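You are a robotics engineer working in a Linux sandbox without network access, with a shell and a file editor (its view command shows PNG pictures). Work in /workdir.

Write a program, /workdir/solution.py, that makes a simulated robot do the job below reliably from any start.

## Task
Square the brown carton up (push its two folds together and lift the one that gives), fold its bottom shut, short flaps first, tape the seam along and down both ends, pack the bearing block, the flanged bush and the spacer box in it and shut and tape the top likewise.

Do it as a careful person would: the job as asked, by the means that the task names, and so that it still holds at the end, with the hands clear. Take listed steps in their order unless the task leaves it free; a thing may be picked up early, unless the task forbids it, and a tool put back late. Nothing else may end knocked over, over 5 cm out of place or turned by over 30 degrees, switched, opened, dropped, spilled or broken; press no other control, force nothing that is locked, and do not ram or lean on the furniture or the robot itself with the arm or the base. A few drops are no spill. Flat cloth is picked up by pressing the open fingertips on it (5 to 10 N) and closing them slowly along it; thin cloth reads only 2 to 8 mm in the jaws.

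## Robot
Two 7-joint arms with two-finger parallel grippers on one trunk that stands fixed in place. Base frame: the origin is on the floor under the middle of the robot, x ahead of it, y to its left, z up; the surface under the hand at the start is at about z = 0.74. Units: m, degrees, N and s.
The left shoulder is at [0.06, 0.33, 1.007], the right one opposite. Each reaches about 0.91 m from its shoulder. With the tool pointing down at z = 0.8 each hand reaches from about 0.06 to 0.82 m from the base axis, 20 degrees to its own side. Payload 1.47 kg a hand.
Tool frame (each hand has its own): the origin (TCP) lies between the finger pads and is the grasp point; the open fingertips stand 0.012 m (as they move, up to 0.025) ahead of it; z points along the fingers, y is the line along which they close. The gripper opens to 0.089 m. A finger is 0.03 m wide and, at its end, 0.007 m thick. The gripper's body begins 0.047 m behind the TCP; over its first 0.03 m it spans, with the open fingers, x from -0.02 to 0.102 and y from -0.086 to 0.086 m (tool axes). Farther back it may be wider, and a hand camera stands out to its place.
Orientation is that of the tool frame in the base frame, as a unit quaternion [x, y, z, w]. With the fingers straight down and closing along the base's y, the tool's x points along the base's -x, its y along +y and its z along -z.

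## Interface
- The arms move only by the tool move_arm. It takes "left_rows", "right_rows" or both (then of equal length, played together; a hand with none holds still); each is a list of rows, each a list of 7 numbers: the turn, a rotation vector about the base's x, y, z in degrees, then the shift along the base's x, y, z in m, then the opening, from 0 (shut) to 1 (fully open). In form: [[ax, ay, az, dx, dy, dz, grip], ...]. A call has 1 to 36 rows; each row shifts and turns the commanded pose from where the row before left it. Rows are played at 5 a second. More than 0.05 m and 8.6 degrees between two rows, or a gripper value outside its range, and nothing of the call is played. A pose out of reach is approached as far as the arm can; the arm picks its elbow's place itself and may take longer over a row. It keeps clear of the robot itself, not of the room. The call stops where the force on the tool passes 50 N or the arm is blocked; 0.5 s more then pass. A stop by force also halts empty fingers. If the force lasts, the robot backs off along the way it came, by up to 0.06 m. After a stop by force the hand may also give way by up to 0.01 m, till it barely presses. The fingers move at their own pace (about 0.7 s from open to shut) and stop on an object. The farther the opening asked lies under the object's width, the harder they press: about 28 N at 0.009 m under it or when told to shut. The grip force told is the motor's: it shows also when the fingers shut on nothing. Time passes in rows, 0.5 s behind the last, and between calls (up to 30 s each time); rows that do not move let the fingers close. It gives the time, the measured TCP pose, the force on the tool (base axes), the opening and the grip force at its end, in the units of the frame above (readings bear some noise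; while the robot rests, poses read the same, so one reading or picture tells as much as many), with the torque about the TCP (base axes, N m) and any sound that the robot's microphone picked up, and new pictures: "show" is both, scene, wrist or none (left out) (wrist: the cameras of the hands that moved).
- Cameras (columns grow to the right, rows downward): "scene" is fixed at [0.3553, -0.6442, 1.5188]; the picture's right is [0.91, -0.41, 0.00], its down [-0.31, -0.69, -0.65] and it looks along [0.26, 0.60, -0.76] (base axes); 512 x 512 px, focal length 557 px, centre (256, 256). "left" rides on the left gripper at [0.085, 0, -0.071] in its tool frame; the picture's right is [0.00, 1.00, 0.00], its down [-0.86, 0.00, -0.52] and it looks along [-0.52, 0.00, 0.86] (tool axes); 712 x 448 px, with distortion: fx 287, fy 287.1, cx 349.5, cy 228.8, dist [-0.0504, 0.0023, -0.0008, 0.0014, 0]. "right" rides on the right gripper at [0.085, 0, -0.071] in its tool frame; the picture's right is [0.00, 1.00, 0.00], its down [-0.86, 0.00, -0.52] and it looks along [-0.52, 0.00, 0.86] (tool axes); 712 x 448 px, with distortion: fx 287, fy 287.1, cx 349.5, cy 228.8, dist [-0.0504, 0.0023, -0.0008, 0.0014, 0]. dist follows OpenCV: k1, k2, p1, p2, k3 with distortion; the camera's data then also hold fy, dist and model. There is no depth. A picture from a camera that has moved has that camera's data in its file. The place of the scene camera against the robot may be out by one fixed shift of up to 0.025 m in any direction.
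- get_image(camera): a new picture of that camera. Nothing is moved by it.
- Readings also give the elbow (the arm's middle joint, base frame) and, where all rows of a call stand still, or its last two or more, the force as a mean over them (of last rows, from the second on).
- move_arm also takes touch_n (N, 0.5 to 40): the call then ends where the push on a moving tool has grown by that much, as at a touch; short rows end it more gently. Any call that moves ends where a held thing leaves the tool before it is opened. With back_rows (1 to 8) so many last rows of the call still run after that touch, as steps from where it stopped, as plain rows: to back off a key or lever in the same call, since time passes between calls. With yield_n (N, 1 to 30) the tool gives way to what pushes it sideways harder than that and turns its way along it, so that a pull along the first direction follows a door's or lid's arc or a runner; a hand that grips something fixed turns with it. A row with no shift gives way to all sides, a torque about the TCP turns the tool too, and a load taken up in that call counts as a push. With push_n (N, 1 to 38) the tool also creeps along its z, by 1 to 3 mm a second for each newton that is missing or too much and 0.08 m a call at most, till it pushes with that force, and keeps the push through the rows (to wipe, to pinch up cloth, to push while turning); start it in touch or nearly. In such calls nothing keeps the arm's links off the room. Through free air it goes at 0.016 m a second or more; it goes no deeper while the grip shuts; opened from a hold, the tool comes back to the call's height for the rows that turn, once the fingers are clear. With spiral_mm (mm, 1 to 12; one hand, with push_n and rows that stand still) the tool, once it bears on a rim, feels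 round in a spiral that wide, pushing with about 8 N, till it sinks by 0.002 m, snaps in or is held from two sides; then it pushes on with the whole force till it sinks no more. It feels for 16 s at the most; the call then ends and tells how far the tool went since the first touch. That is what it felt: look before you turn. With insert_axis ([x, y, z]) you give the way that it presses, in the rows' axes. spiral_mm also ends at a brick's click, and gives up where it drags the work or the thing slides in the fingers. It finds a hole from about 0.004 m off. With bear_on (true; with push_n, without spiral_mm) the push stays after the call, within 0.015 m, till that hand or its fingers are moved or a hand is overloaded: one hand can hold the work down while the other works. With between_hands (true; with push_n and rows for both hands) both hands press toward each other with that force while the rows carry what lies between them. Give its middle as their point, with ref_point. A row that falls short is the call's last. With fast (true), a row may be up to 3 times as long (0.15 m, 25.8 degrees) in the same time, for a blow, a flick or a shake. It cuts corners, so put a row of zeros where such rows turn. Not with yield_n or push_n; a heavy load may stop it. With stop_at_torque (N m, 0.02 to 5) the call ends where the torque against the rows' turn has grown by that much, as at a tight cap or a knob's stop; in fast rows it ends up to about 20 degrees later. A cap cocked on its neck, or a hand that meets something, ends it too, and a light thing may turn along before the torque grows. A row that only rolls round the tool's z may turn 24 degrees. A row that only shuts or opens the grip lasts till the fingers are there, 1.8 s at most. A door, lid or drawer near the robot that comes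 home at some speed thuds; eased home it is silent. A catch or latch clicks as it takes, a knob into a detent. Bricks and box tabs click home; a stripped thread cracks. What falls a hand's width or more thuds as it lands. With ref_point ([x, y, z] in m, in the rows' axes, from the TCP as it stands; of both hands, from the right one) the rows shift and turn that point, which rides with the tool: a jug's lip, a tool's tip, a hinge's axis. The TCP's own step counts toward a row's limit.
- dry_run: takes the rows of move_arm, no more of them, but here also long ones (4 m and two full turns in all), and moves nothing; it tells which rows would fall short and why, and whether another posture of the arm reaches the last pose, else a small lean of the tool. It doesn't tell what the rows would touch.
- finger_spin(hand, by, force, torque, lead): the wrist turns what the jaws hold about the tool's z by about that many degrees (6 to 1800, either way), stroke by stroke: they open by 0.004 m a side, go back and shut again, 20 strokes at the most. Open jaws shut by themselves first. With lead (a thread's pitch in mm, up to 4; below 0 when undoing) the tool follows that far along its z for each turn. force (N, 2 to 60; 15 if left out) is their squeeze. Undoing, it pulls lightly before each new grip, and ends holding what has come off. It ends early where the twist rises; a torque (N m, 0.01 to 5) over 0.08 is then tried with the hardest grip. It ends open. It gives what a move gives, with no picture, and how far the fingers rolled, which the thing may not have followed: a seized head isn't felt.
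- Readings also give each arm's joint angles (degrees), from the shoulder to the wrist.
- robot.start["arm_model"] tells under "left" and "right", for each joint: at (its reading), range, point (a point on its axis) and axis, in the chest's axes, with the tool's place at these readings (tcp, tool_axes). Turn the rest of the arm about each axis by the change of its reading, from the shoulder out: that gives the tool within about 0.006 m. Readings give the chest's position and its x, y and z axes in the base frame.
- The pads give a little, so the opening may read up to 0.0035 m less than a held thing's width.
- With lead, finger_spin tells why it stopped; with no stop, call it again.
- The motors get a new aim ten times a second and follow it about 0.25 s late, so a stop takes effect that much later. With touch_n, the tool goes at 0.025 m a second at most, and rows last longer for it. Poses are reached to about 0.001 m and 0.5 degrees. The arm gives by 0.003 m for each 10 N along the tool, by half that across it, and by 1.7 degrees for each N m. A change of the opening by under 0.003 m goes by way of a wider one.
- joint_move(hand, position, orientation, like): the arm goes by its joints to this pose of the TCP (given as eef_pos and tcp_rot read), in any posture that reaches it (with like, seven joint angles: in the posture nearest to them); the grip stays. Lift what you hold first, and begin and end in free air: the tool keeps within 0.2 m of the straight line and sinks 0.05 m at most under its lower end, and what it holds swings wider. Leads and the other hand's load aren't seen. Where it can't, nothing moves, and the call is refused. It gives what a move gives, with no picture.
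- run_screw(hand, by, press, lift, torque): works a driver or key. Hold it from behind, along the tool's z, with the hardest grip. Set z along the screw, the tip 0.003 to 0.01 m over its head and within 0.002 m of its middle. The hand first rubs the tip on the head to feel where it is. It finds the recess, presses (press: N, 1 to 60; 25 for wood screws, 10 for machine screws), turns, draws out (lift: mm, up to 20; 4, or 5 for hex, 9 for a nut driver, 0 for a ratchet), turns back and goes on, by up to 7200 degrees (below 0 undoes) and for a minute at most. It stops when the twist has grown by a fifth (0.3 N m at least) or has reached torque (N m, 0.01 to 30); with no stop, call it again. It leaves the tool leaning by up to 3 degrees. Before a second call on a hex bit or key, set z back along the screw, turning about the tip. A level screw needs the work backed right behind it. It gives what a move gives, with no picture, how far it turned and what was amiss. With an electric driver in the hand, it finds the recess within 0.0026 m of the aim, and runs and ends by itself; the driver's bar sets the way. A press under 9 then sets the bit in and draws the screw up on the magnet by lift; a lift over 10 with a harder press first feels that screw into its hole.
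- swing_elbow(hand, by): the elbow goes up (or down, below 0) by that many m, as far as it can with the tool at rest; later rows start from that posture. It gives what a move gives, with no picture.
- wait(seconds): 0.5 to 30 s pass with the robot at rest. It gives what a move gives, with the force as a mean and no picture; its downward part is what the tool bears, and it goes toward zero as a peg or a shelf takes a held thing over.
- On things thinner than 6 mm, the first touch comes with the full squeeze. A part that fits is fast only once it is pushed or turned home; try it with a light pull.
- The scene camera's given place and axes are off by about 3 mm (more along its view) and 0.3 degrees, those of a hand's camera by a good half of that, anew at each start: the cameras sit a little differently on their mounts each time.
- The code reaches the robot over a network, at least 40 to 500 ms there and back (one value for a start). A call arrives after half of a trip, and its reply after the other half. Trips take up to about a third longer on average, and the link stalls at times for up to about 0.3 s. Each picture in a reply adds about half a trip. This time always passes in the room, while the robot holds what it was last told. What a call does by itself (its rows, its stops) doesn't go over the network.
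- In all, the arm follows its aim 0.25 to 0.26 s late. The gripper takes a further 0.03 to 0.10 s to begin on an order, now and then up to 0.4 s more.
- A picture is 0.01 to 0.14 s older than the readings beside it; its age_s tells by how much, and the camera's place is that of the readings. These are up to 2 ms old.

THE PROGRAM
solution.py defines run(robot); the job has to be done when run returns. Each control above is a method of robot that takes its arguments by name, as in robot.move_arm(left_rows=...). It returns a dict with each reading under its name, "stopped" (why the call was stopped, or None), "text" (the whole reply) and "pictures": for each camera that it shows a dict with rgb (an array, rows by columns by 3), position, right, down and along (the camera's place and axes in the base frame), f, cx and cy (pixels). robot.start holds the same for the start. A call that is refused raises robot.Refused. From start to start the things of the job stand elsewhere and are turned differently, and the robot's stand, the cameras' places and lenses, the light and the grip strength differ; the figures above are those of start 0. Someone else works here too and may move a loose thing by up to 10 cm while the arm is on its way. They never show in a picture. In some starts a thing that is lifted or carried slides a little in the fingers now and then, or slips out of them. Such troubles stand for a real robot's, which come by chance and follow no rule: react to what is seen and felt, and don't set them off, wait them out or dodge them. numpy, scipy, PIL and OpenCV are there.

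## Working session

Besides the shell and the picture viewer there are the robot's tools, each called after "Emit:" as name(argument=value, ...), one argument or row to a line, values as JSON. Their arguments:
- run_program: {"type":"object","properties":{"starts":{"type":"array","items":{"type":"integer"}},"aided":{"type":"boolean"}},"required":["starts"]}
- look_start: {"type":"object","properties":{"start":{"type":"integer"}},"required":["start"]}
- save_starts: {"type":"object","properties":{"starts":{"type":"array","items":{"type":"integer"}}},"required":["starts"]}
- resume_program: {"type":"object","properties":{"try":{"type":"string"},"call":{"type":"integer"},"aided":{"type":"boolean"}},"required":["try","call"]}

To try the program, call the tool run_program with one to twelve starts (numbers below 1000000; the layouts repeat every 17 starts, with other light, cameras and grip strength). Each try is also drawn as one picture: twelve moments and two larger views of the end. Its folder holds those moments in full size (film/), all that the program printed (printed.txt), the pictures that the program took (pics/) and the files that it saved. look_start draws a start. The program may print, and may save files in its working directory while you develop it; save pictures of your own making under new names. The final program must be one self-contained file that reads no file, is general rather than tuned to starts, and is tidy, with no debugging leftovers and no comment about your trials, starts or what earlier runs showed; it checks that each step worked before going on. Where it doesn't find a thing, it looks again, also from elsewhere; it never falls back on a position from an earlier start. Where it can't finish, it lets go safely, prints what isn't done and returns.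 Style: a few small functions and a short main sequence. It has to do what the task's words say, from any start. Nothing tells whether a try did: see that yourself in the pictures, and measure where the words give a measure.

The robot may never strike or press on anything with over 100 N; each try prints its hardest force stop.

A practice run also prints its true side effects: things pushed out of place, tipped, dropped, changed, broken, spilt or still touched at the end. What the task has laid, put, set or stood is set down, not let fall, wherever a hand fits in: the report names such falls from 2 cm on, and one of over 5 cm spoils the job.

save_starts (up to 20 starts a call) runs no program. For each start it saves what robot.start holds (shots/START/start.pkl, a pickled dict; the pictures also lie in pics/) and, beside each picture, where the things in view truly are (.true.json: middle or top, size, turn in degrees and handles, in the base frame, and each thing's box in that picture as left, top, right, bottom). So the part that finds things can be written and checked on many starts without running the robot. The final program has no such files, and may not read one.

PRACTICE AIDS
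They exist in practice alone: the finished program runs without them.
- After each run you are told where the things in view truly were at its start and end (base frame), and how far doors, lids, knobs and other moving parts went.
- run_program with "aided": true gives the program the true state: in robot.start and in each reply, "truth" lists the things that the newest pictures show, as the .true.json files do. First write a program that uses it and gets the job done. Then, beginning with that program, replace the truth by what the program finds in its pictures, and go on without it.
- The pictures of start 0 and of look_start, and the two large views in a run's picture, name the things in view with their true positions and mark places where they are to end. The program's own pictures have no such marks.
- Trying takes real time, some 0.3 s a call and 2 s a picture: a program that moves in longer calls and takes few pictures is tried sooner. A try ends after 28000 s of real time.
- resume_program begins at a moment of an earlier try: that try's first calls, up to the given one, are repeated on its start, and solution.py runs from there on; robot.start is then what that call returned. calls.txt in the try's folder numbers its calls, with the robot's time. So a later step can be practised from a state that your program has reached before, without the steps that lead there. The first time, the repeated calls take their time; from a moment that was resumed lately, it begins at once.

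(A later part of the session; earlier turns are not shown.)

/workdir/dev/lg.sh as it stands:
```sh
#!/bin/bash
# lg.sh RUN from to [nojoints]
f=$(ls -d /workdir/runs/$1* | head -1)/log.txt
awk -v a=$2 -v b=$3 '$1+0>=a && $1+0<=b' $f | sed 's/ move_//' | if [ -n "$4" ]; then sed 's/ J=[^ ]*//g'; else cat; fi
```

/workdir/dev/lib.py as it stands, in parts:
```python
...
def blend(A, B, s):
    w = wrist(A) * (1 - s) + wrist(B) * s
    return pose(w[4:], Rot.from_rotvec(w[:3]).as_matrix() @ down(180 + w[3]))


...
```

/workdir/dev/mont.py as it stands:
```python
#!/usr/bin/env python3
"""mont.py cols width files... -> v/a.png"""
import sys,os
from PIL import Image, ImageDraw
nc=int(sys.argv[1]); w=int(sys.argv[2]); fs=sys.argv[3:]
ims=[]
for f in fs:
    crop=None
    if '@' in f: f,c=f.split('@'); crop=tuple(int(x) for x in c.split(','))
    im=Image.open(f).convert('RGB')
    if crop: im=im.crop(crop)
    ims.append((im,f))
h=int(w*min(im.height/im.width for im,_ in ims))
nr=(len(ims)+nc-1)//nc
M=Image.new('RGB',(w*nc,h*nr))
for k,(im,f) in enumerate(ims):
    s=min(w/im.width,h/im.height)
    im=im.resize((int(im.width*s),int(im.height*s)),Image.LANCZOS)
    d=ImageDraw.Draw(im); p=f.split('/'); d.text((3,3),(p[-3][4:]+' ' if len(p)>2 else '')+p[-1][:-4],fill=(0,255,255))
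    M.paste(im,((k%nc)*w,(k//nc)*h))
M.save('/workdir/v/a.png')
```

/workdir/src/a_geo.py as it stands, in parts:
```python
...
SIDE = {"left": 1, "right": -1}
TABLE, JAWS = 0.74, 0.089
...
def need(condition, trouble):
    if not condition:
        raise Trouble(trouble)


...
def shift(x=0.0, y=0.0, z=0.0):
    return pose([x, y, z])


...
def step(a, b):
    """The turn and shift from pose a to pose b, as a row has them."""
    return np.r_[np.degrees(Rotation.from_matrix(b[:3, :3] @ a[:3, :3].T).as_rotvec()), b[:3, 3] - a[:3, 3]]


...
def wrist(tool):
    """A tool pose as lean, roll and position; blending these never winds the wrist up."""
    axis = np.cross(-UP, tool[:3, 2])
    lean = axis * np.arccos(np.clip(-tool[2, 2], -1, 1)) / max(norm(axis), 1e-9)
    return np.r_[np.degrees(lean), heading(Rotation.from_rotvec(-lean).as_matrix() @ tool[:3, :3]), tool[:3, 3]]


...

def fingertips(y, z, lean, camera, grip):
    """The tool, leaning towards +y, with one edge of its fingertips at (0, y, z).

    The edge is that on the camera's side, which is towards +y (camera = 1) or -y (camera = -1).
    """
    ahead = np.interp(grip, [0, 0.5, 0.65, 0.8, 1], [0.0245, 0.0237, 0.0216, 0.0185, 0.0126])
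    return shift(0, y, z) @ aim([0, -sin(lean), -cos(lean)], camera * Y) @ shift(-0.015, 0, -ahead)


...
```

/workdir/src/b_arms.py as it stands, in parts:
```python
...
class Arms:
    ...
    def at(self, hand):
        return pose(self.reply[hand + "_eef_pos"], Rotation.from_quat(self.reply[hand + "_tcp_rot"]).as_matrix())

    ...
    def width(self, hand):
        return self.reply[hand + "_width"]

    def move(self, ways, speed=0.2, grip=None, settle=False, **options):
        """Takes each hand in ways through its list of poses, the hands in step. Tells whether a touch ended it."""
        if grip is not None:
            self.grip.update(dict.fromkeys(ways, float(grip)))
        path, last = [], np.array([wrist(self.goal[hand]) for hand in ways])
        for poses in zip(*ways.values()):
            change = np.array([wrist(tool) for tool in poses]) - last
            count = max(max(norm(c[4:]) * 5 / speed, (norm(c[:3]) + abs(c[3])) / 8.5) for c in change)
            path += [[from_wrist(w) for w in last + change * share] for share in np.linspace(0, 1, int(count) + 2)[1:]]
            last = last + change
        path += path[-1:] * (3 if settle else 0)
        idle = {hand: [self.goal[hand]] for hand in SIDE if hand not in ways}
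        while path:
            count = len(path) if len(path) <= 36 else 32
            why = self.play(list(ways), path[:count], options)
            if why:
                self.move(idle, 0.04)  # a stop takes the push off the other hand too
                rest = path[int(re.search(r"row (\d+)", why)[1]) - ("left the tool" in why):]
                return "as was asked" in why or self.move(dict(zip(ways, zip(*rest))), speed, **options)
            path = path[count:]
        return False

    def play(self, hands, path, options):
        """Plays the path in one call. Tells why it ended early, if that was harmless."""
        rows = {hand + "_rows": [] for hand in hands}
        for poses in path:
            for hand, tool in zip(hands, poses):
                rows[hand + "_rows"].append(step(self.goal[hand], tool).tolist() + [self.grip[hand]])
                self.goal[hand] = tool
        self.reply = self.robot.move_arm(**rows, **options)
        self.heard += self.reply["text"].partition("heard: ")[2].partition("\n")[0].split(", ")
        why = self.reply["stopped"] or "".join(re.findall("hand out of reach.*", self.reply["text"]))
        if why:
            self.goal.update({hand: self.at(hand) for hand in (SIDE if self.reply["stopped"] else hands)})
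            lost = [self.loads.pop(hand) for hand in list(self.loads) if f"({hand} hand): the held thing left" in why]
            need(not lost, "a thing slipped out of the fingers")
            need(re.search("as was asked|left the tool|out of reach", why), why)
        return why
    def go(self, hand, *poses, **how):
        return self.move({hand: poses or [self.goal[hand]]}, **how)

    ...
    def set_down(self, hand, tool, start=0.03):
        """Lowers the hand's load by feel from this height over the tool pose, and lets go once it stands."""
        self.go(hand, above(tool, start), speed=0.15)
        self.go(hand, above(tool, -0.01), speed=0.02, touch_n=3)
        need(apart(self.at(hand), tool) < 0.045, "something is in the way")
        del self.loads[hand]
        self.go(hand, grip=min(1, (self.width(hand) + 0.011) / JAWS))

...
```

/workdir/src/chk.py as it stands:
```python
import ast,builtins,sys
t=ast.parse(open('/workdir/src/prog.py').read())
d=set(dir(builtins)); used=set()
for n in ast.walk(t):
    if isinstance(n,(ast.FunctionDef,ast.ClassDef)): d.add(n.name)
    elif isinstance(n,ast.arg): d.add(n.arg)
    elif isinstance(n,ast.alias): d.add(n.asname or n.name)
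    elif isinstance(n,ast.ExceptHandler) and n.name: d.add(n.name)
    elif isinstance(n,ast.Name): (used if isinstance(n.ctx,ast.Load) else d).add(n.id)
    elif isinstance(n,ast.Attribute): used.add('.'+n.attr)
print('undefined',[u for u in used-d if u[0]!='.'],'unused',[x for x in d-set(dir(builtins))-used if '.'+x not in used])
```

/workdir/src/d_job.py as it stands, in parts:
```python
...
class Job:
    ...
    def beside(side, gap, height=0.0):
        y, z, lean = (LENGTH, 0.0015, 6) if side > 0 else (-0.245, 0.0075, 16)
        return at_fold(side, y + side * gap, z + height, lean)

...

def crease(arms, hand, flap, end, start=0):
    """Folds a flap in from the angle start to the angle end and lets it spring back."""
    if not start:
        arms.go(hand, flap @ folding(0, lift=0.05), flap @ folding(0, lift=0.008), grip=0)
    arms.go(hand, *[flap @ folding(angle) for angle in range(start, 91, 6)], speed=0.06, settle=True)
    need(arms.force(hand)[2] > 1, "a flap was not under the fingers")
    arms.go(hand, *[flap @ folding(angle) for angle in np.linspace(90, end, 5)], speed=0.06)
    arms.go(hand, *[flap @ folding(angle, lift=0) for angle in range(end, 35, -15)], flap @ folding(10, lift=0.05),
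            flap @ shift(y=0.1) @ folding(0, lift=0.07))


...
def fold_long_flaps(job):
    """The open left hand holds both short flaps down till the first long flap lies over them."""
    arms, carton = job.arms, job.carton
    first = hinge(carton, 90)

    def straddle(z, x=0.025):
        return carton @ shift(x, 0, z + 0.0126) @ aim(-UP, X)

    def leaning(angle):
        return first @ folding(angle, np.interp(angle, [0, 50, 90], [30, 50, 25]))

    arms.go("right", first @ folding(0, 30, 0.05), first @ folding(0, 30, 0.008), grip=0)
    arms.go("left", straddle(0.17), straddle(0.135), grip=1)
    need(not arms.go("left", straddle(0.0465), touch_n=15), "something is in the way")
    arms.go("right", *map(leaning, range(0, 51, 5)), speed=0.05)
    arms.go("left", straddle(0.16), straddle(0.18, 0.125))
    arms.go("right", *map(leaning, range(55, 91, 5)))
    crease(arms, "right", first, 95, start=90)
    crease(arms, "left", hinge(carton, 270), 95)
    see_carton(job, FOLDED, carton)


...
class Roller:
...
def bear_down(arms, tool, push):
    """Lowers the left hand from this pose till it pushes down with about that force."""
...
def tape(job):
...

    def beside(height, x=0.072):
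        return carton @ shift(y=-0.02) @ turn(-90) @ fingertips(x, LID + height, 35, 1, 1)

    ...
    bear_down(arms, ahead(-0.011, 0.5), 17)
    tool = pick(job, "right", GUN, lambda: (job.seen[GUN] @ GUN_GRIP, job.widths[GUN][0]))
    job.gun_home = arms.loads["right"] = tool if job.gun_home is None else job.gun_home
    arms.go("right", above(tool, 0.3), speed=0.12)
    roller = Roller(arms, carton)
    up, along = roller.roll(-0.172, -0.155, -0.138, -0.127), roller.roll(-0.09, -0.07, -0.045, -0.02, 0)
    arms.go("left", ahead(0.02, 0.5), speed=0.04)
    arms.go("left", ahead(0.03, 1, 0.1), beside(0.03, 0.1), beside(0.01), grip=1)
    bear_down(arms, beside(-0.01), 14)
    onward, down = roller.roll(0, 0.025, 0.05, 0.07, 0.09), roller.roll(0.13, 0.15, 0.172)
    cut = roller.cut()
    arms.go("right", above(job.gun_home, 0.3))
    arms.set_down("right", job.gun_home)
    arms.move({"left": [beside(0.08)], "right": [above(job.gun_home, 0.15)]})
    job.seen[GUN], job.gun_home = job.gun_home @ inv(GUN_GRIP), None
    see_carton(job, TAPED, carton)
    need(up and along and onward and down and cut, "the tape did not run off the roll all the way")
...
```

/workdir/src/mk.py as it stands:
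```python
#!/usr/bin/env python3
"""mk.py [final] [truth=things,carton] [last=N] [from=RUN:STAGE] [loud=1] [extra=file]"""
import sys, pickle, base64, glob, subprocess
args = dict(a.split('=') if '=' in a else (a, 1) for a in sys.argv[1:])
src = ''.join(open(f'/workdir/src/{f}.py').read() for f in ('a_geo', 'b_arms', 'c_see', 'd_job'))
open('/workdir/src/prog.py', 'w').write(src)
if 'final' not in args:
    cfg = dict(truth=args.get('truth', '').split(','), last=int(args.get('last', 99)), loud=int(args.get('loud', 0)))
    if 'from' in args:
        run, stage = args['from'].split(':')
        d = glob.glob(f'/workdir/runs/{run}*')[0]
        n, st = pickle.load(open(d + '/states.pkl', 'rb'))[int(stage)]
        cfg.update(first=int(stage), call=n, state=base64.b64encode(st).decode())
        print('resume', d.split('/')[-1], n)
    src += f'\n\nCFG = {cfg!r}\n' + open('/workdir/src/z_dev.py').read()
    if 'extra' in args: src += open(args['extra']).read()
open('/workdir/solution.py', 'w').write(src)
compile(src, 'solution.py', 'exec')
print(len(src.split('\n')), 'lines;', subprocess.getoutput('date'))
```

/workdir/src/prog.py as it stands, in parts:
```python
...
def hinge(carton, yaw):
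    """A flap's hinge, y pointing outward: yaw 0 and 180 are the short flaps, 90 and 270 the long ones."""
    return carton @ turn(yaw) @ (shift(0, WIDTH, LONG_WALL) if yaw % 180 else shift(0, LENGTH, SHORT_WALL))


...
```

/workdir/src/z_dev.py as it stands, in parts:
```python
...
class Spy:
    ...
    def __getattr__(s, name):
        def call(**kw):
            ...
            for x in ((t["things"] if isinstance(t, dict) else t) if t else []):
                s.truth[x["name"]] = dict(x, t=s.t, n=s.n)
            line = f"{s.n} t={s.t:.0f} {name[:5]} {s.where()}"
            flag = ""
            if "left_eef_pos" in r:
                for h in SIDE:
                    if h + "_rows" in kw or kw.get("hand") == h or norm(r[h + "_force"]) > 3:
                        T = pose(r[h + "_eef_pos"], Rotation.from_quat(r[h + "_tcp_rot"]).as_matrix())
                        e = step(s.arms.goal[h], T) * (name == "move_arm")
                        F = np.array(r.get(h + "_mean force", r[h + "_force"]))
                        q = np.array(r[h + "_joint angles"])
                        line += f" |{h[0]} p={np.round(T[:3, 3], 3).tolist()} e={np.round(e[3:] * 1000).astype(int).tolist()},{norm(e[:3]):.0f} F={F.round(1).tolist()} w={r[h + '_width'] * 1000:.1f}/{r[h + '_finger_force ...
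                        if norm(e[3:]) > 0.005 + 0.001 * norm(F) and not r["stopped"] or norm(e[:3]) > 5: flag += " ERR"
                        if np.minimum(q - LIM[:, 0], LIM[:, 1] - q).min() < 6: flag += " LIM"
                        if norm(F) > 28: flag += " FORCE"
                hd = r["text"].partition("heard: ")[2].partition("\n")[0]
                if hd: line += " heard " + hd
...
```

```bash
cd /workdir; python3 dev/mont.py 2 640 runs/040_start8/pics/313_left.png runs/040_start8/pics/319_right.png runs/040_start2/pics/$(ls runs/040_start2/pics | grep right.png | tail -1) runs/040_start2/pics/$(ls runs/040_start2/pics | grep left.png | tail -1); grep "  carton" runs/040_start2/log.txt | tail -3; dev/lg.sh 040_start2 134 146 | sed 's/ TEXT/\n   /' | cut -c1-260
```

```text
  carton 103 (58, 0, 58, 0): score 0.31 off plan [-11.2,-3.8,-2.9] err [-0.6,-0.4,0.8] ((0.0008), (0.0)) walls 87 87 93 bot 60 74 -1 -1 top 0 -0 2 -0
  carton 115 (58, 0, 58, 0): score 0.32 off plan [1.0,1.0,-0.9] err [2.4,0.8,0.6] ((0.0008), (0.0)) walls 87 87 93 bot 60 58 -1 -1 top 0 -0 1 -0
  carton 132 (58, 0, 58, 0): score 0.28 off plan [88.0,1.0,-0.6] err [2.9,1.6,0.3] ((0.0008), (0.0)) walls 87 87 93 bot 88 76 20 -1 top 0 -0 -1 2
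134 t=293 fold_long_flaps:657 |l p=[0.603,0.105,1.013] e=[0,-1,0],0 F=[0.8,-0.1,0.0] w=88.5/0.0 J=[8,23,18,80,-7,78,94]
135 t=297 fold_long_flaps:658 |l p=[0.602,0.105,0.927] e=[-1,-1,3],0 F=[-0.6,0.1,3.0] w=89.1/0.2 J=[8,25,17,92,-8,64,94]
136 t=300 fold_long_flaps:659 |l p=[0.602,0.107,0.926] e=[-1,1,2],0 F=[1.1,2.0,3.6] w=89.1/0.3 J=[8,25,17,92,-8,64,94] |r p=[0.577,0.045,0.984] e=[1,-1,1],0 F=[-2.1,-2.5,3.6] w=0.2/21.2 J=[-4,16,39,114,58,20,94]
137 t=302 fold_long_flaps:660 |l p=[0.642,0.196,1.058] e=[0,-2,0],0 F=[-0.3,-0.2,0.4] w=89.1/0.1 J=[3,26,14,67,-6,87,83] |r p=[0.578,0.046,0.985] e=[1,0,2],0 F=[-2.1,-1.6,4.2] w=0.2/20.6 J=[-4,16,39,114,59,20,94]
138 t=305 fold_long_flaps:661 |r p=[0.589,0.072,0.952] e=[1,0,4],0 F=[0.2,-2.1,4.3] w=0.2/20.8 J=[21,25,16,96,10,39,140]
139 t=306 fold_long_flaps:662/crease:632 |r p=[0.589,0.072,0.951] e=[1,0,3],0 F=[0.7,-0.9,4.7] w=0.2/20.8 J=[21,25,16,96,10,39,140]
140 t=308 fold_long_flaps:662/crease:634 |r p=[0.589,0.072,0.947] e=[1,0,4],0 F=[1.3,-0.1,5.3] w=0.2/21.2 J=[21,25,16,96,10,38,140]
141 t=311 fold_long_flaps:662/crease:635 |r p=[0.517,-0.089,1.084] e=[-1,1,0],0 F=[-0.2,-0.5,1.6] w=0.2/22.6 J=[10,-7,10,112,22,59,125]
142 t=313 fold_long_flaps:663/crease:631 |l p=[0.628,0.165,1.022] e=[0,0,1],0 F=[0.5,1.1,0.6] w=0.1/18.5 J=[-8,30,21,72,14,86,76]
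143 t=317 fold_long_flaps:663/crease:632 |l p=[0.598,0.094,0.952] e=[0,1,3],0 F=[1.6,-0.7,3.8] w=0.1/20.9 J=[-3,27,22,88,16,70,78]
144 t=319 fold_long_flaps:663/crease:634 |l p=[0.598,0.094,0.947] e=[1,0,4],0 F=[0.0,-0.1,5.8] w=0.1/21.0 J=[-3,27,22,88,16,69,78]
145 t=322 fold_long_flaps:663/crease:635 |l p=[0.666,0.257,1.082] e=[-2,1,-1],0 F=[-1.0,0.5,-1.0] w=0.1/18.4 J=[-8,53,23,23,6,114,76]
146 t=324 fold_long_flaps:664/see_carton:453 |l p=[0.657,0.254,1.085] e=[142,44,-23],70 F=[-0.8,0.3,-0.8] w=88.8/0.1 J=[-2,65,27,-4,1,124,73] |r p=[0.517,-0.106,1.087] e=[2,105,-22],94 F=[-0.9,-0.2,0.1] w=88.6/0.0 J=[10,-10,8,116,25,56,107] ERR LIM ERR ERR
    ['left hand out of reach, approached as far as the arm can: row 2 (row 2: joint 4 at its end (1 is at the shoulder); short by 0.01 m and 4.0 degrees)', "left joints allow a turn about the tool's z of: [240.0, -100.0]", "right joints allow a turn about the 
```

View /workdir/v/a.png

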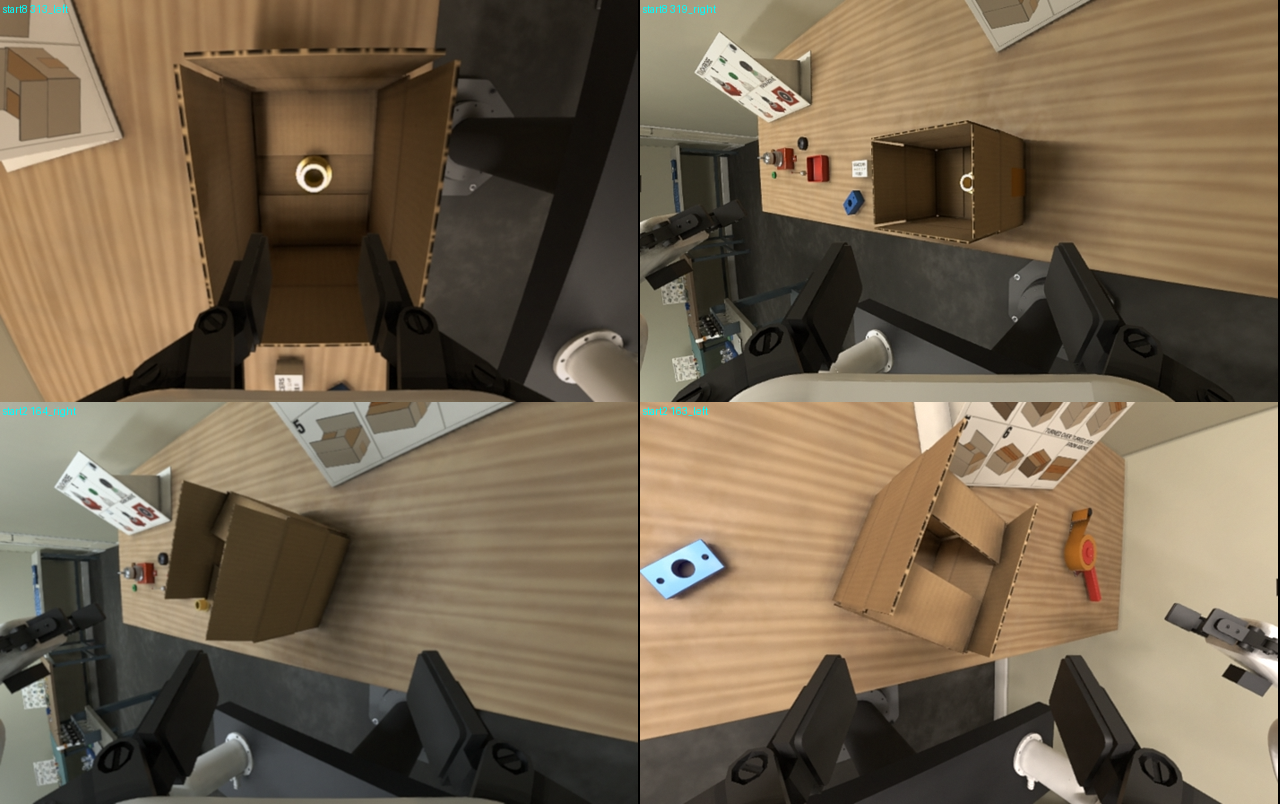

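```bash
cd /workdir/src; cat > sub.py <<'EOF'
def sub(f, a, b, n=1):
    s = open(f).read(); assert s.count(a) == n, (f, a, s.count(a)); open(f, 'w').write(s.replace(a, b))
def cut(f, a, b, new):
    s = open(f).read(); i = s.index(a); j = s.index(b, i); open(f, 'w').write(s[:i] + new + s[j:])
EOF
python3 - <<'EOF'
from sub import *
cut('b_arms.py', '    def move(', '    def go(', '''    def move(self, ways, speed=0.2, grip=None, settle=False, **options):
        """Takes each hand in ways through its list of poses, the hands in step. Tells whether a touch ended it."""
        if grip is not None:
            self.grip.update(dict.fromkeys(ways, float(grip)))
        path = list(blend([[self.goal[hand], *way] for hand, way in ways.items()], speed))
        path += path[-1:] * (3 if settle else 0)
        idle = {hand: [self.goal[hand]] for hand in SIDE if hand not in ways}
        while path:
            count = len(path) if len(path) <= 36 else 32
            why = self.play(list(ways), [poses for _, poses in path[:count]], options)
            if why:
                self.move(idle, 0.04)  # a stop takes the push off the other hand too
                leg = path[int(re.search(r"row (\\d+)", why)[1]) - 1][0] + ("out of reach" in why)
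                return "as was asked" in why or self.move({hand: ways[hand][leg:] for hand in ways}, speed, None, settle, **options)
            path = path[count:]
        return False

    def play(self, hands, path, options):
        """Plays the path in one call. Tells why it ended early, if that was harmless."""
        rows = {hand + "_rows": [] for hand in hands}
        for poses in path:
            for hand, tool in zip(hands, poses):
                rows[hand + "_rows"].append(step(self.goal[hand], tool).tolist() + [self.grip[hand]])
                self.goal[hand] = tool
        reply = self.reply = self.robot.move_arm(**rows, **options)
        self.heard += reply["text"].partition("heard: ")[2].partition("\\n")[0].split(", ")
        why = reply["stopped"] or "".join(re.findall("hand out of reach.*", reply["text"]))
        if why:
            self.reply = self.robot.wait(seconds=0.5)
            self.goal.update({hand: self.at(hand) for hand in (SIDE if reply["stopped"] else hands)})
            lost = [self.loads.pop(hand) for hand in list(self.loads) if f"({hand} hand): the held thing left" in why]
            need(not lost, "a thing slipped out of the fingers")
            need(re.search("as was asked|left the tool|out of reach", why), why)
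        return why

''')
sub('a_geo.py', '''def fingertips(''', '''def blend(ways, speed):
    """Row by row, the number of the leg and the hands' poses on their ways."""
    points = np.array([[wrist(tool) for tool in poses] for poses in zip(*ways)])
    for leg, (start, end) in enumerate(zip(points, points[1:])):
        count = max(max(norm(c[4:]) * 5 / speed, (norm(c[:3]) + abs(c[3])) / 8.5) for c in end - start)
        for values in np.linspace(start, end, int(count) + 2)[1:]:
            yield leg, list(map(from_wrist, values))


def fingertips(''')
sub('b_arms.py', "grip=min(1, (self.width(hand) + 0.011) / JAWS))", "grip=max(0.05, self.width(hand) + 0.005) / JAWS)  # any wider, the knuckles jam in the carton")
sub('d_job.py', 'def crease(arms, hand, flap, end, start=0):', 'def crease(arms, hand, flap, end, start=0, away=0.1):')
sub('d_job.py', 'flap @ shift(y=0.1) @ folding', 'flap @ shift(y=away) @ folding')
sub('d_job.py', 'hinge(carton, 270), 95)', 'hinge(carton, 270), 95, away=0.02)')
sub('d_job.py', '[0, 50, 90], [30, 50, 25]', '[0, 50, 80, 90], [30, 50, 50, 25]')
sub('d_job.py', 'range(0, 51, 5)', 'range(0, 81, 5)')
sub('d_job.py', 'range(55, 91, 5)', 'range(82, 91, 2)')
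sub('d_job.py', 'def beside(height, x=0.072)', 'def beside(height, x=0.063)')
sub('d_job.py', 'bear_down(arms, beside(-0.01), 14)', 'bear_down(arms, beside(-0.011), 16)')
sub('z_dev.py', '''e = step(s.arms.goal[h], T) * (name == "move_arm")''', '''e = step(s.arms.goal[h], T) * (name == "move_arm" and not r["stopped"])''')
EOF
./mk.py; python3 chk.py; ./mk.py from=040_start4:7 last=8
```

```text
1055 lines; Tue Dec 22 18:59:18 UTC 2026
undefined [] unused ['_', 'run', '__init__']
resume 040_start4 139
1055 lines; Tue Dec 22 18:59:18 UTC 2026
```

Emit:
resume_program(
  try="040_start4",
  call=139,
  aided=true,
)

```text
start 4: the program ran to its end; ended at 442 s after 79 calls; force stops 0; side effects: none; picture: runs/041_start4/film.png
truly, at the start (base frame, m): brown carton middle [0.528, -0.012, 0.742], turned -100.0 degrees; bearing block middle [0.496, 0.187, 0.753], turned 91.0 degrees; brown carton inside top [0.484, -0.004, 0.818], turned -100.0 degrees; flanged bush middle [0.418, 0.225, 0.755], turned -29.0 degrees; spacer box middle [0.661, 0.092, 0.755], turned -24.0 degrees; brown carton back bottom flap middle [0.413, -0.143, 0.751], turned to 0.0 degrees (shut 90.0, open 0.0); brown carton back wall middle [0.501, -0.16, 0.751], turned to 178.0 degrees (shut 90.0, open 0.0); brown carton right bottom flap middle [0.413, -0.169, 0.744], turned to -0.0 degrees (shut 90.0, open 0.0); brown carton right wall middle [0.496, -0.184, 0.744], turned to 2.0 degrees (shut 90.0, open 0.0); brown carton front bottom flap middle [0.441, 0.004, 0.742], turned to 0.0 degrees (shut 90.0, open 0.0); brown carton left bottom flap middle [0.449, 0.028, 0.748], turned to 0.0 degrees (shut 90.0, open 0.0); brown carton left wall middle [0.532, 0.013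, 0.748], turned to 2.0 degrees (shut 90.0, open 0.0); brown carton back top flap middle [0.588, -0.176, 0.751], turned to 0.0 degrees (shut 90.0, open 0.0); brown carton right top flap middle [0.58, -0.2, 0.744], turned to -0.0 degrees (shut 90.0, open 0.0); brown carton front top flap middle [0.615, -0.028, 0.742], turned to 0.0 degrees (shut 90.0, open 0.0); brown carton left top flap middle [0.616, -0.003, 0.748], turned to 0.0 degrees (shut 90.0, open 0.0)
truly, at the end (base frame, m): brown carton middle [0.538, -0.07, 0.866], turned -21.0 degrees; bearing block middle [0.619, 0.361, 0.753], turned 90.0 degrees; brown carton inside top [0.565, 0.002, 0.911], turned -21.0 degrees; flanged bush middle [0.501, 0.36, 0.755], turned -29.0 degrees; spacer box middle [0.636, 0.475, 0.755], turned -25.0 degrees; brown carton front bottom flap middle [0.551, -0.034, 0.917], turned to 90.2 degrees (shut 90.0, open 0.0); brown carton back bottom flap middle [0.581, 0.037, 0.917], turned to 90.2 degrees (shut 90.0, open 0.0); brown carton left bottom flap middle [0.506, 0.024, 0.913], turned to 89.9 degrees (shut 90.0, open 0.0); brown carton back wall middle [0.594, 0.073, 0.866], turned to 90.9 degrees (shut 90.0, open 0.0); brown carton right bottom flap middle [0.626, -0.021, 0.913], turned to 89.9 degrees (shut 90.0, open 0.0); brown carton left wall middle [0.471, 0.038, 0.866], turned to 89.1 degrees (shut 90.0, open 0.0); brown carton right wall middle [0.661, -0.034, 0.866], turned to 89.1 degrees (shut 90.0, open 0.0); brown carton front top flap middle [0.538, -0.07, 0.778], turned to 0.5 degrees (shut 90.0, open 0.0); brown carton back top flap middle [0.594, 0.072, 0.778], turned to 1.4 degrees (shut 90.0, open 0.0); brown carton left top flap middle [0.471,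 0.038, 0.782], turned to 0.0 degrees (shut 90.0, open 0.0); brown carton right top flap middle [0.661, -0.035, 0.782], turned to -0.0 degrees (shut 90.0, open 0.0)
truly, parts that move: brown carton back bottom flap turns from 90 (shut) to 0 (open) degrees: 0 at the start, -1.5 to 90.3 on the way, 90.2 at the end; brown carton back wall turns from 90 (shut) to 0 (open) degrees: 178 at the start, 69 to 178 on the way, 90.9 at the end; brown carton right bottom flap turns from 90 (shut) to 0 (open) degrees: -0 at the start, -0 to 113.1 on the way, 89.9 at the end; brown carton right wall turns from 90 (shut) to 0 (open) degrees: 2 at the start, 2 to 111 on the way, 89.1 at the end; brown carton front bottom flap turns from 90 (shut) to 0 (open) degrees: 0 at the start, -1.5 to 90.3 on the way, 90.2 at the end; brown carton left bottom flap turns from 90 (shut) to 0 (open) degrees: 0 at the start, 0 to 117 on the way, 89.9 at the end; brown carton left wall turns from 90 (shut) to 0 (open) degrees: 2 at the start, 2 to 111 on the way, 89.1 at the end; brown carton back top flap turns from 90 (shut) to 0 (open) degrees: 0 at the start, -0.3 to 3.3 on the way, 1.4 at the end
DONE call 218 t=441
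```

```bash
cd /workdir; cat runs/041*/log.txt | grep -v "get_i\|see_carton\|pick" | sed 's/ J=[^ ]*//g; s/ move_//; s/ w=[^ ]*//g; s/roll:[0-9]*.roll:[0-9]*//; s/ t=[0-9]*//' | cut -c1-190
```

```text
S7 fold the long bottom flaps call 139
140 fold_long_flaps:661 |r p=[0.527,-0.08,1.02] e=[-1,1,0],0 F=[0.7,0.8,-0.3]
141 fold_long_flaps:662 |l p=[0.572,0.025,1.014] e=[-1,0,1],0 F=[-0.2,0.4,0.5]
142 fold_long_flaps:663 |l p=[0.573,0.026,0.928] e=[0,1,3],0 F=[-0.3,-0.8,4.2]
143 fold_long_flaps:664 |l p=[0.574,0.026,0.927] e=[1,2,2],0 F=[0.5,1.9,3.7] |r p=[0.553,-0.023,0.958] e=[0,-1,1],0 F=[0.4,-3.7,3.4]
144 fold_long_flaps:665 |l p=[0.612,0.117,1.058] e=[0,0,0],0 F=[-0.4,-0.3,-0.4] |r p=[0.553,-0.022,0.958] e=[0,0,1],0 F=[1.0,-1.4,2.7]
145 fold_long_flaps:666 |r p=[0.559,-0.009,0.951] e=[0,0,3],0 F=[-0.1,-1.2,3.6]
146 fold_long_flaps:667/crease:637 |r p=[0.559,-0.009,0.951] e=[0,0,3],0 F=[0.5,-0.5,3.5]
147 fold_long_flaps:667/crease:639 |r p=[0.559,-0.008,0.947] e=[0,0,4],0 F=[0.0,-0.3,5.4]
148 fold_long_flaps:667/crease:640 |r p=[0.488,-0.169,1.082] e=[-1,3,-1],0 F=[0.3,0.4,0.3]
149 fold_long_flaps:668/crease:636 |l p=[0.597,0.083,1.021] e=[0,-1,0],0 F=[0.8,0.1,1.8]
150 fold_long_flaps:668/crease:637 |l p=[0.569,0.013,0.951] e=[1,0,3],0 F=[0.1,-0.8,3.8]
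151 fold_long_flaps:668/crease:639 |l p=[0.569,0.012,0.947] e=[1,0,4],0 F=[-0.9,-0.2,5.9]
152 fold_long_flaps:668/crease:640 |l p=[0.607,0.103,1.083] e=[2,1,-1],0 F=[-0.5,-0.1,0.1]
  carton 158 (87, 41, 87, 41): score 0.36 off plan [2.0,-4.0,0.5] err [1.7,-3.6,-0.3] ((0.0008), (0.0)) walls 89 89 91 bot 87 87 45 47 top 0 -0 0 1
S8 tape the bottom call 158
159 tape:764 |l p=[0.502,0.031,0.997] e=[2,1,-1],0 F=[0.3,0.8,0.1]
160 tape:765 |l p=[0.503,0.029,0.942] e=[3,-2,4],0 F=[0.0,0.1,9.1]
161 tape:766 |l p=[0.496,0.031,0.947] e=[2,-1,5],0 F=[-3.9,0.9,10.4]
162 tape:767/bear_down:746 |l p=[0.497,0.031,0.946] e=[2,-1,9],0 F=[-3.5,1.9,17.7]
  see 165 tape gun true (0.701,-0.490,-10.0) vis (0.704,-0.491,-9.9) (0.022, 1) [3.2,-0.1,0.1] [0.55, 0.12]
169 tape:770 |l p=[0.497,0.031,0.946] e=[2,-1,9],0 F=[-2.9,2.0,17.9] |r p=[0.61,-0.502,1.071] e=[0,-1,0],1 F=[-1.1,-0.2,-3.6]
170 tape:771/__init__:693 |l p=[0.497,0.031,0.946] e=[2,-1,9],0 F=[-2.7,1.6,18.0] |r p=[0.713,-0.06,1.06] e=[1,-1,0],0 F=[-0.0,-0.0,-4.6]
171 tape:771/__init__:695 |l p=[0.497,0.031,0.946] e=[2,-1,9],0 F=[-2.8,1.4,17.1] |r p=[0.712,-0.06,1.06] e=[1,-1,0],0 F=[-0.0,-0.3,-3.9]
  inhand [ 1.8 -0.  -7.7] [ 2.3 -0.9  0. ] 0.41
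173  |l p=[0.497,0.031,0.946] e=[2,-1,9],0 F=[-2.9,1.6,17.8] |r p=[0.695,-0.053,1.064] e=[3,-3,1],1 F=[3.0,-1.3,-4.1]
174  |l p=[0.497,0.031,0.946] e=[2,-1,9],0 F=[-3.2,1.9,17.4] |r p=[0.692,-0.052,1.065] e=[4,-3,2],2 F=[4.1,-1.4,-4.1] heard rip
175  |l p=[0.497,0.031,0.946] e=[2,-1,9],0 F=[-3.2,2.0,17.7] |r p=[0.692,-0.052,1.064] e=[5,-4,1],2 F=[4.6,-2.1,-4.3]
176  |l p=[0.497,0.031,0.946] e=[2,-1,9],0 F=[-2.8,1.6,17.7] |r p=[0.691,-0.052,1.08] e=[4,-4,0],2 F=[5.1,-2.2,-4.6] heard rip
177  |l p=[0.497,0.031,0.946] e=[2,-1,9],0 F=[-3.1,1.8,17.8] |r p=[0.69,-0.052,1.098] e=[3,-4,1],2 F=[5.2,-2.3,-4.6] heard rip
178  |l p=[0.497,0.031,0.946] e=[2,-1,9],0 F=[-3.3,2.0,17.6] |r p=[0.69,-0.052,1.109] e=[3,-3,1],2 F=[5.3,-2.2,-4.1]
  rolled -0.127 rips 3 offset [ 0.   4.2 -0. ]
179  |l p=[0.497,0.031,0.946] e=[2,-1,9],0 F=[-1.8,1.4,17.1] |r p=[0.675,-0.044,1.128] e=[0,0,5],0 F=[1.1,-0.3,5.0] heard rip
180  |l p=[0.497,0.031,0.946] e=[2,-1,9],0 F=[-2.2,1.2,17.4] |r p=[0.674,-0.044,1.128] e=[-1,0,4],0 F=[0.6,-0.0,3.5]
181  |l p=[0.497,0.031,0.946] e=[2,-1,9],0 F=[-2.5,1.4,17.4] |r p=[0.657,-0.036,1.127] e=[1,0,4],0 F=[1.0,-0.4,4.0] heard rip
182  |l p=[0.497,0.031,0.946] e=[2,-1,9],0 F=[-2.5,1.6,17.3] |r p=[0.635,-0.028,1.128] e=[2,-1,4],0 F=[0.7,-0.2,4.3] heard rip
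183  |l p=[0.497,0.031,0.946] e=[2,-1,9],0 F=[-2.2,1.5,17.0] |r p=[0.61,-0.016,1.127] e=[0,1,4],0 F=[0.3,-0.4,2.9] heard rip
184  |l p=[0.497,0.031,0.946] e=[2,-1,9],0 F=[-2.2,1.3,17.2] |r p=[0.592,-0.01,1.127] e=[0,0,4],0 F=[0.8,-0.7,4.3] heard rip
  rolled 0 rips 5 offset [0.  4.2 1.4]
185 tape:773 |l p=[0.494,0.032,0.95] e=[0,0,0],0 F=[0.4,0.9,-0.3] heard rip STOP row 4 (left hand): the held thing left the tool; the comman
186 wait tape:773
187 tape:773 |r p=[0.592,-0.01,1.127] e=[0,0,4],0 F=[-0.2,-0.4,2.5]
188 tape:773 |l p=[0.494,0.032,0.968] e=[-1,-1,0],0 F=[0.6,-0.2,0.2] |r p=[0.592,-0.01,1.127] e=[0,0,4],0 F=[1.3,0.2,3.3]
189 tape:774 |l p=[0.608,0.048,0.948] e=[0,0,-1],0 F=[0.3,0.8,1.1]
190 tape:775/bear_down:746 |l p=[0.609,0.047,0.937] e=[1,-1,9],0 F=[-5.1,1.8,16.0] |r p=[0.592,-0.01,1.128] e=[0,0,4],0 F=[0.7,0.2,2.9]
191  |l p=[0.609,0.047,0.937] e=[1,-1,9],0 F=[-5.0,2.1,16.4] |r p=[0.592,-0.01,1.128] e=[0,0,4],0 F=[0.6,0.2,2.9]
192  |l p=[0.609,0.047,0.937] e=[1,-1,9],0 F=[-4.8,2.0,16.0] |r p=[0.524,0.017,1.129] e=[0,-1,4],1 F=[0.2,-0.4,3.8] heard rip
193  |l p=[0.609,0.047,0.937] e=[1,-1,9],0 F=[-4.6,1.8,15.8] |r p=[0.458,0.044,1.121] e=[0,-1,4],1 F=[0.2,0.1,4.4] heard rip, rip
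194  |l p=[0.609,0.047,0.937] e=[1,-1,9],0 F=[-4.2,2.2,15.8] |r p=[0.458,0.045,1.121] e=[0,-1,3],1 F=[0.8,-0.6,2.6]
195  |l p=[0.609,0.047,0.937] e=[1,-1,9],0 F=[-4.3,1.7,16.2] |r p=[0.407,0.066,1.106] e=[-1,-1,3],1 F=[0.3,0.3,3.5] heard rip
196  |l p=[0.609,0.047,0.937] e=[1,-1,9],0 F=[-4.2,2.0,16.1] |r p=[0.36,0.084,1.085] e=[-1,-2,2],2 F=[-0.1,0.7,3.2] heard rip
197  |l p=[0.609,0.047,0.937] e=[1,-1,9],0 F=[-4.2,1.6,16.0] |r p=[0.36,0.084,1.085] e=[-1,-2,1],2 F=[0.6,0.3,2.7]
  rolled 0.09 rips 5 offset [0.  4.2 4.7]
198  |l p=[0.61,0.047,0.937] e=[2,-2,9],0 F=[-2.0,0.6,15.7] |r p=[0.336,0.096,1.059] e=[-2,1,0],1 F=[-3.1,1.1,-4.4] heard rip
199  |l p=[0.61,0.047,0.937] e=[2,-2,9],0 F=[-1.9,0.6,15.4] |r p=[0.337,0.096,1.059] e=[-3,2,0],1 F=[-4.4,1.6,-3.9]
200  |l p=[0.61,0.046,0.937] e=[2,-2,9],0 F=[-0.8,-0.2,15.2] |r p=[0.338,0.096,1.059] e=[-3,2,-1],1 F=[-5.1,1.9,-3.3]
201  |l p=[0.61,0.046,0.937] e=[2,-2,9],0 F=[-0.6,-0.4,15.1] |r p=[0.338,0.095,1.039] e=[-3,1,0],1 F=[-4.9,2.2,-3.4] heard rip
202  |l p=[0.61,0.046,0.937] e=[2,-2,9],0 F=[-1.0,-0.4,14.6] |r p=[0.338,0.096,1.017] e=[-3,1,0],1 F=[-4.6,1.9,-3.6] heard rip
  rolled 0.172 rips 3 offset [ 0.  -0.3  4.7]
203 tape:777/cut:736 |l p=[0.61,0.046,0.937] e=[2,-2,9],0 F=[-0.7,-0.5,14.4] |r p=[0.36,0.085,1.033] e=[-3,0,-2],1 F=[-5.0,1.4,-4.1]
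204 tape:777/cut:736 |l p=[0.611,0.046,0.937] e=[3,-2,9],1 F=[0.0,-1.0,14.6] |r p=[0.37,0.082,1.041] e=[-4,1,-1],1 F=[-5.5,2.0,-3.8] heard snap
205 tape:777/cut:739 |l p=[0.61,0.046,0.937] e=[2,-2,9],1 F=[-0.1,0.1,14.2] |r p=[0.343,0.094,1.137] e=[0,0,1],0 F=[0.2,1.0,-4.3]
206 tape:778 |l p=[0.61,0.046,0.937] e=[2,-2,9],1 F=[-1.0,0.4,15.2] |r p=[0.608,-0.5,1.07] e=[-1,2,-1],0 F=[-0.9,0.7,-3.9]
207 tape:779/set_down:204 |l p=[0.61,0.046,0.937] e=[2,-2,9],1 F=[-1.4,1.0,14.1] |r p=[0.61,-0.502,0.8] e=[0,0,-1],0 F=[0.4,-0.7,-4.0]
208 tape:779/set_down:205 |r p=[0.609,-0.502,0.777] e=[0,0,0],0 F=[0.5,0.3,-4.0] STOP row 9 (right hand): the force on the tool changed by as muc
209 wait tape:779/set_down:205 |l p=[0.61,0.046,0.937] e=[0,0,0],0 F=[0.7,-0.4,2.8]
210 tape:779/set_down:205 |l p=[0.61,0.047,0.936] e=[2,-1,9],1 F=[-0.1,-1.7,15.0]
211 tape:779/set_down:208 |l p=[0.61,0.047,0.936] e=[2,-1,9],1 F=[0.3,-1.1,14.4] |r p=[0.609,-0.501,0.777] e=[0,1,-1],1 F=[0.2,0.1,-0.3]
212 tape:780 |l p=[0.607,0.048,1.018] e=[-1,-1,-1],0 F=[0.5,1.2,-0.5] |r p=[0.608,-0.5,0.919] e=[-1,1,-2],0 F=[0.3,0.4,0.8]
  carton 218 taped: score 0.4 off plan [0.0,3.0,0.9] err [1.2,1.8,-0.4] ((0.0008), (0.0)) walls 89 89 91 bot 90 90 90 90 top 0 -0 0 1
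DONE call 218
```

```bash
cd /workdir/src; ./mk.py
```

```text
1055 lines; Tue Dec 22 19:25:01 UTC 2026
```

Emit:
run_program(
  starts=[29,30,31,17,22,26,33,19,20,24,25,28],
  aided=true,
)

```text
start 29: the program ran to its end; ended at 642 s after 320 calls; force stops 0; side effects: none; picture: runs/042_start29/film.png
truly, at the start (base frame, m): brown carton middle [0.66, 0.013, 0.742], turned -91.0 degrees; bearing block middle [0.64, 0.166, 0.753], turned 21.0 degrees; brown carton inside top [0.616, 0.014, 0.818], turned -91.0 degrees; flanged bush middle [0.506, 0.264, 0.755], turned -15.0 degrees; spacer box middle [0.637, 0.284, 0.755], turned -175.0 degrees; brown carton back bottom flap middle [0.568, -0.135, 0.751], turned to 0.0 degrees (shut 90.0, open 0.0); brown carton front bottom flap middle [0.571, 0.014, 0.742], turned to 0.0 degrees (shut 90.0, open 0.0); brown carton back wall middle [0.657, -0.137, 0.751], turned to 178.0 degrees (shut 90.0, open 0.0); brown carton left bottom flap middle [0.576, 0.039, 0.748], turned to 0.0 degrees (shut 90.0, open 0.0); brown carton left wall middle [0.661, 0.038, 0.748], turned to 2.0 degrees (shut 90.0, open 0.0); brown carton back top flap middle [0.746, -0.139, 0.751], turned to 0.0 degrees (shut 90.0, open 0.0); brown carton front top flap middle [0.749, 0.011, 0.742], turned to 0.0 degrees (shut 90.0, open 0.0); brown carton left top flap middle [0.746, 0.036, 0.748], turned to 0.0 degrees (shut 90.0, open 0.0)
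truly, at the end (base frame, m): brown carton middle [0.483, 0.005, 0.792], turned 90.0 degrees; bearing block middle [0.641, 0.485, 0.753], turned 22.0 degrees; brown carton inside top [0.56, 0.005, 0.748], turned 90.0 degrees; flanged bush middle [0.562, 0.006, 0.759], turned -106.0 degrees; spacer box middle [0.635, 0.367, 0.755], turned -175.0 degrees; brown carton right top flap middle [0.56, 0.108, 0.877], turned to 0.3 degrees (shut 90.0, open 0.0); brown carton left top flap middle [0.56, -0.096, 0.877], turned to 0.0 degrees (shut 90.0, open 0.0); brown carton front top flap middle [0.483, 0.005, 0.881], turned to -0.0 degrees (shut 90.0, open 0.0); brown carton back top flap middle [0.636, 0.007, 0.881], turned to 1.0 degrees (shut 90.0, open 0.0); brown carton right wall middle [0.561, 0.108, 0.792], turned to 89.1 degrees (shut 90.0, open 0.0); brown carton left wall middle [0.56, -0.096, 0.792], turned to 89.1 degrees (shut 90.0, open 0.0); brown carton back wall middle [0.637, 0.007, 0.792], turned to 90.9 degrees (shut 90.0, open 0.0); brown carton right bottom flap middle [0.561, 0.07, 0.745], turned to 89.7 degrees (shut 90.0, open 0.0); brown carton left bottom flap middle [0.56, -0.058, 0.745], turned to 89.7 degrees (shut 90.0, open 0.0)
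truly, parts that move: brown carton back bottom flap turns from 90 (shut) to 0 (open) degrees: 0 at the start, -1.5 to 90.3 on the way, 90 at the end; brown carton front bottom flap turns from 90 (shut) to 0 (open) degrees: 0 at the start, -1.5 to 90.3 on the way, 90 at the end; brown carton back wall turns from 90 (shut) to 0 (open) degrees: 178 at the start, 67.9 to 178 on the way, 90.9 at the end; brown carton left bottom flap turns from 90 (shut) to 0 (open) degrees: 0 at the start, 0 to 118.1 on the way, 89.7 at the end; brown carton left wall turns from 90 (shut) to 0 (open) degrees: 2 at the start, 2 to 112.1 on the way, 89.1 at the end; brown carton back top flap turns from 90 (shut) to 0 (open) degrees: 0 at the start, -0.4 to 3.3 on the way, 1 at the end; brown carton front top flap turns from 90 (shut) to 0 (open) degrees: 0 at the start, -0.9 to 1.8 on the way, -0 at the end; brown carton left top flap turns from 90 (shut) to 0 (open) degrees: 0 at the start, 0 to 0 on the way, 0 at the end
TROUBLE 276 pack the bearing block Trouble('the bearing block is out of reach') ['pack:801', 'pick:477']
TROUBLE 286 pack the bearing block Trouble('the bearing block is out of reach') ['pack:801', 'pick:477']
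TROUBLE 296 pack the bearing block Trouble('the bearing block is out of reach') ['pack:801', 'pick:477']
TROUBLE 306 pack the bearing block Trouble('the bearing block is out of reach') ['pack:801', 'pick:477']
TROUBLE 316 pack the bearing block Trouble('the bearing block is out of reach') ['pack:801', 'pick:477']
GAVE UP 14 pack the bearing block the bearing block is out of reach

start 30: the program ran to its end; ended at 878 s after 422 calls; force stops 0; side effects: none; picture: runs/042_start30/film.png
truly, at the start (base frame, m): brown carton middle [0.635, -0.117, 0.742], turned -75.0 degrees; bearing block middle [0.688, 0.062, 0.753], turned 108.0 degrees; brown carton inside top [0.591, -0.129, 0.818], turned -75.0 degrees; flanged bush middle [0.778, 0.05, 0.755], turned 17.0 degrees; spacer box middle [0.584, 0.116, 0.755], turned -26.0 degrees; brown carton front bottom flap middle [0.549, -0.141, 0.742], turned to 0.0 degrees (shut 90.0, open 0.0); brown carton left bottom flap middle [0.546, -0.115, 0.748], turned to 0.0 degrees (shut 90.0, open 0.0); brown carton back bottom flap middle [0.588, -0.285, 0.751], turned to 0.0 degrees (shut 90.0, open 0.0); brown carton right bottom flap middle [0.599, -0.308, 0.744], turned to -0.0 degrees (shut 90.0, open 0.0); brown carton left wall middle [0.628, -0.093, 0.748], turned to 2.0 degrees (shut 90.0, open 0.0); brown carton back wall middle [0.674, -0.262, 0.751], turned to 178.0 degrees (shut 90.0, open 0.0); brown carton right wall middle [0.681, -0.286, 0.744], turned to 2.0 degrees (shut 90.0, open 0.0)
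truly, at the end (base frame, m): brown carton middle [0.533, -0.082, 0.792], turned 158.0 degrees; brown carton front top flap middle [0.547, -0.047, 0.843], turned to 90.2 degrees (shut 90.0, open 0.0); brown carton back top flap middle [0.575, 0.026, 0.843], turned to 90.2 degrees (shut 90.0, open 0.0); brown carton right top flap middle [0.502, 0.014, 0.839], turned to 89.9 degrees (shut 90.0, open 0.0); brown carton left top flap middle [0.62, -0.035, 0.839], turned to 89.9 degrees (shut 90.0, open 0.0); brown carton back wall middle [0.589, 0.061, 0.792], turned to 90.8 degrees (shut 90.0, open 0.0); brown carton right wall middle [0.467, 0.028, 0.792], turned to 89.2 degrees (shut 90.0, open 0.0); brown carton left wall middle [0.655, -0.049, 0.792], turned to 89.2 degrees (shut 90.0, open 0.0)
truly, parts that move: brown carton front bottom flap turns from 90 (shut) to 0 (open) degrees: 0 at the start, -1.5 to 90.3 on the way, 90 at the end; brown carton left bottom flap turns from 90 (shut) to 0 (open) degrees: 0 at the start, 0 to 116.6 on the way, 89.7 at the end; brown carton back bottom flap turns from 90 (shut) to 0 (open) degrees: 0 at the start, -1.5 to 90.3 on the way, 90 at the end; brown carton right bottom flap turns from 90 (shut) to 0 (open) degrees: -0 at the start, -0 to 111.9 on the way, 89.7 at the end; brown carton left wall turns from 90 (shut) to 0 (open) degrees: 2 at the start, 2 to 112.2 on the way, 89.2 at the end; brown carton back wall turns from 90 (shut) to 0 (open) degrees: 178 at the start, 67.8 to 178 on the way, 90.8 at the end; brown carton right wall turns from 90 (shut) to 0 (open) degrees: 2 at the start, 2 to 112.2 on the way, 89.2 at the end; brown carton back top flap turns from 90 (shut) to 0 (open) degrees: 0 at the start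, -0.3 to 90.3 on the way, 90.2 at the end
DONE call 422 t=878

start 31: the program ran to its end; ended at 933 s after 436 calls; force stops 0; side effects: none; picture: runs/042_start31/film.png
truly, at the start (base frame, m): brown carton middle [0.557, -0.066, 0.742], turned -73.0 degrees; bearing block middle [0.399, 0.179, 0.753], turned 112.0 degrees; brown carton inside top [0.514, -0.078, 0.818], turned -73.0 degrees; flanged bush middle [0.575, 0.095, 0.755], turned 80.0 degrees; spacer box middle [0.542, 0.192, 0.755], turned -43.0 degrees; brown carton left bottom flap middle [0.469, -0.066, 0.748], turned to 0.0 degrees (shut 90.0, open 0.0); brown carton front bottom flap middle [0.472, -0.091, 0.742], turned to 0.0 degrees (shut 90.0, open 0.0); brown carton back bottom flap middle [0.515, -0.234, 0.751], turned to 0.0 degrees (shut 90.0, open 0.0); brown carton right bottom flap middle [0.525, -0.257, 0.744], turned to -0.0 degrees (shut 90.0, open 0.0); brown carton left wall middle [0.55, -0.041, 0.748], turned to 2.0 degrees (shut 90.0, open 0.0); brown carton back wall middle [0.6, -0.209, 0.751], turned to 178.0 degrees (shut 90.0, open 0.0); brown carton right wall middle [0.607, -0.234, 0.744], turned to 2.0 degrees (shut 90.0, open 0.0); brown carton left top flap middle [0.631, -0.017, 0.748], turned to 0.0 degrees (shut 90.0, open 0.0); brown carton front top flap middle [0.642, -0.04, 0.742], turned to 0.0 degrees (shut 90.0, open 0.0); brown carton back top flap middle [0.685, -0.184, 0.751], turned to 0.0 degrees (shut 90.0, open 0.0)
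truly, at the end (base frame, m): brown carton middle [0.535, -0.077, 0.792], turned 157.0 degrees; brown carton front top flap middle [0.55, -0.041, 0.843], turned to 90.2 degrees (shut 90.0, open 0.0); brown carton back top flap middle [0.578, 0.031, 0.843], turned to 90.2 degrees (shut 90.0, open 0.0); brown carton right top flap middle [0.505, 0.02, 0.839], turned to 89.9 degrees (shut 90.0, open 0.0); brown carton left top flap middle [0.622, -0.03, 0.839], turned to 89.9 degrees (shut 90.0, open 0.0); brown carton back wall middle [0.592, 0.066, 0.792], turned to 90.8 degrees (shut 90.0, open 0.0); brown carton right wall middle [0.47, 0.034, 0.792], turned to 89.2 degrees (shut 90.0, open 0.0); brown carton left wall middle [0.658, -0.045, 0.792], turned to 89.2 degrees (shut 90.0, open 0.0)
truly, parts that move: brown carton left bottom flap turns from 90 (shut) to 0 (open) degrees: 0 at the start, 0 to 116.6 on the way, 89.7 at the end; brown carton front bottom flap turns from 90 (shut) to 0 (open) degrees: 0 at the start, -1.5 to 90.3 on the way, 90 at the end; brown carton back bottom flap turns from 90 (shut) to 0 (open) degrees: 0 at the start, -1.5 to 90.3 on the way, 90 at the end; brown carton right bottom flap turns from 90 (shut) to 0 (open) degrees: -0 at the start, -0 to 112.6 on the way, 89.7 at the end; brown carton left wall turns from 90 (shut) to 0 (open) degrees: 2 at the start, 2 to 111.2 on the way, 89.2 at the end; brown carton back wall turns from 90 (shut) to 0 (open) degrees: 178 at the start, 68.8 to 178 on the way, 90.8 at the end; brown carton right wall turns from 90 (shut) to 0 (open) degrees: 2 at the start, 2 to 111.2 on the way, 89.2 at the end; brown carton left top flap turns from 90 (shut) to 0 (open) degrees: 0 at the start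, 0 to 111.7 on the way, 89.9 at the end
DONE call 436 t=933

start 17: the program ran to its end; ended at 1092 s after 424 calls; force stops 0; side effects: none; picture: runs/042_start17/film.png
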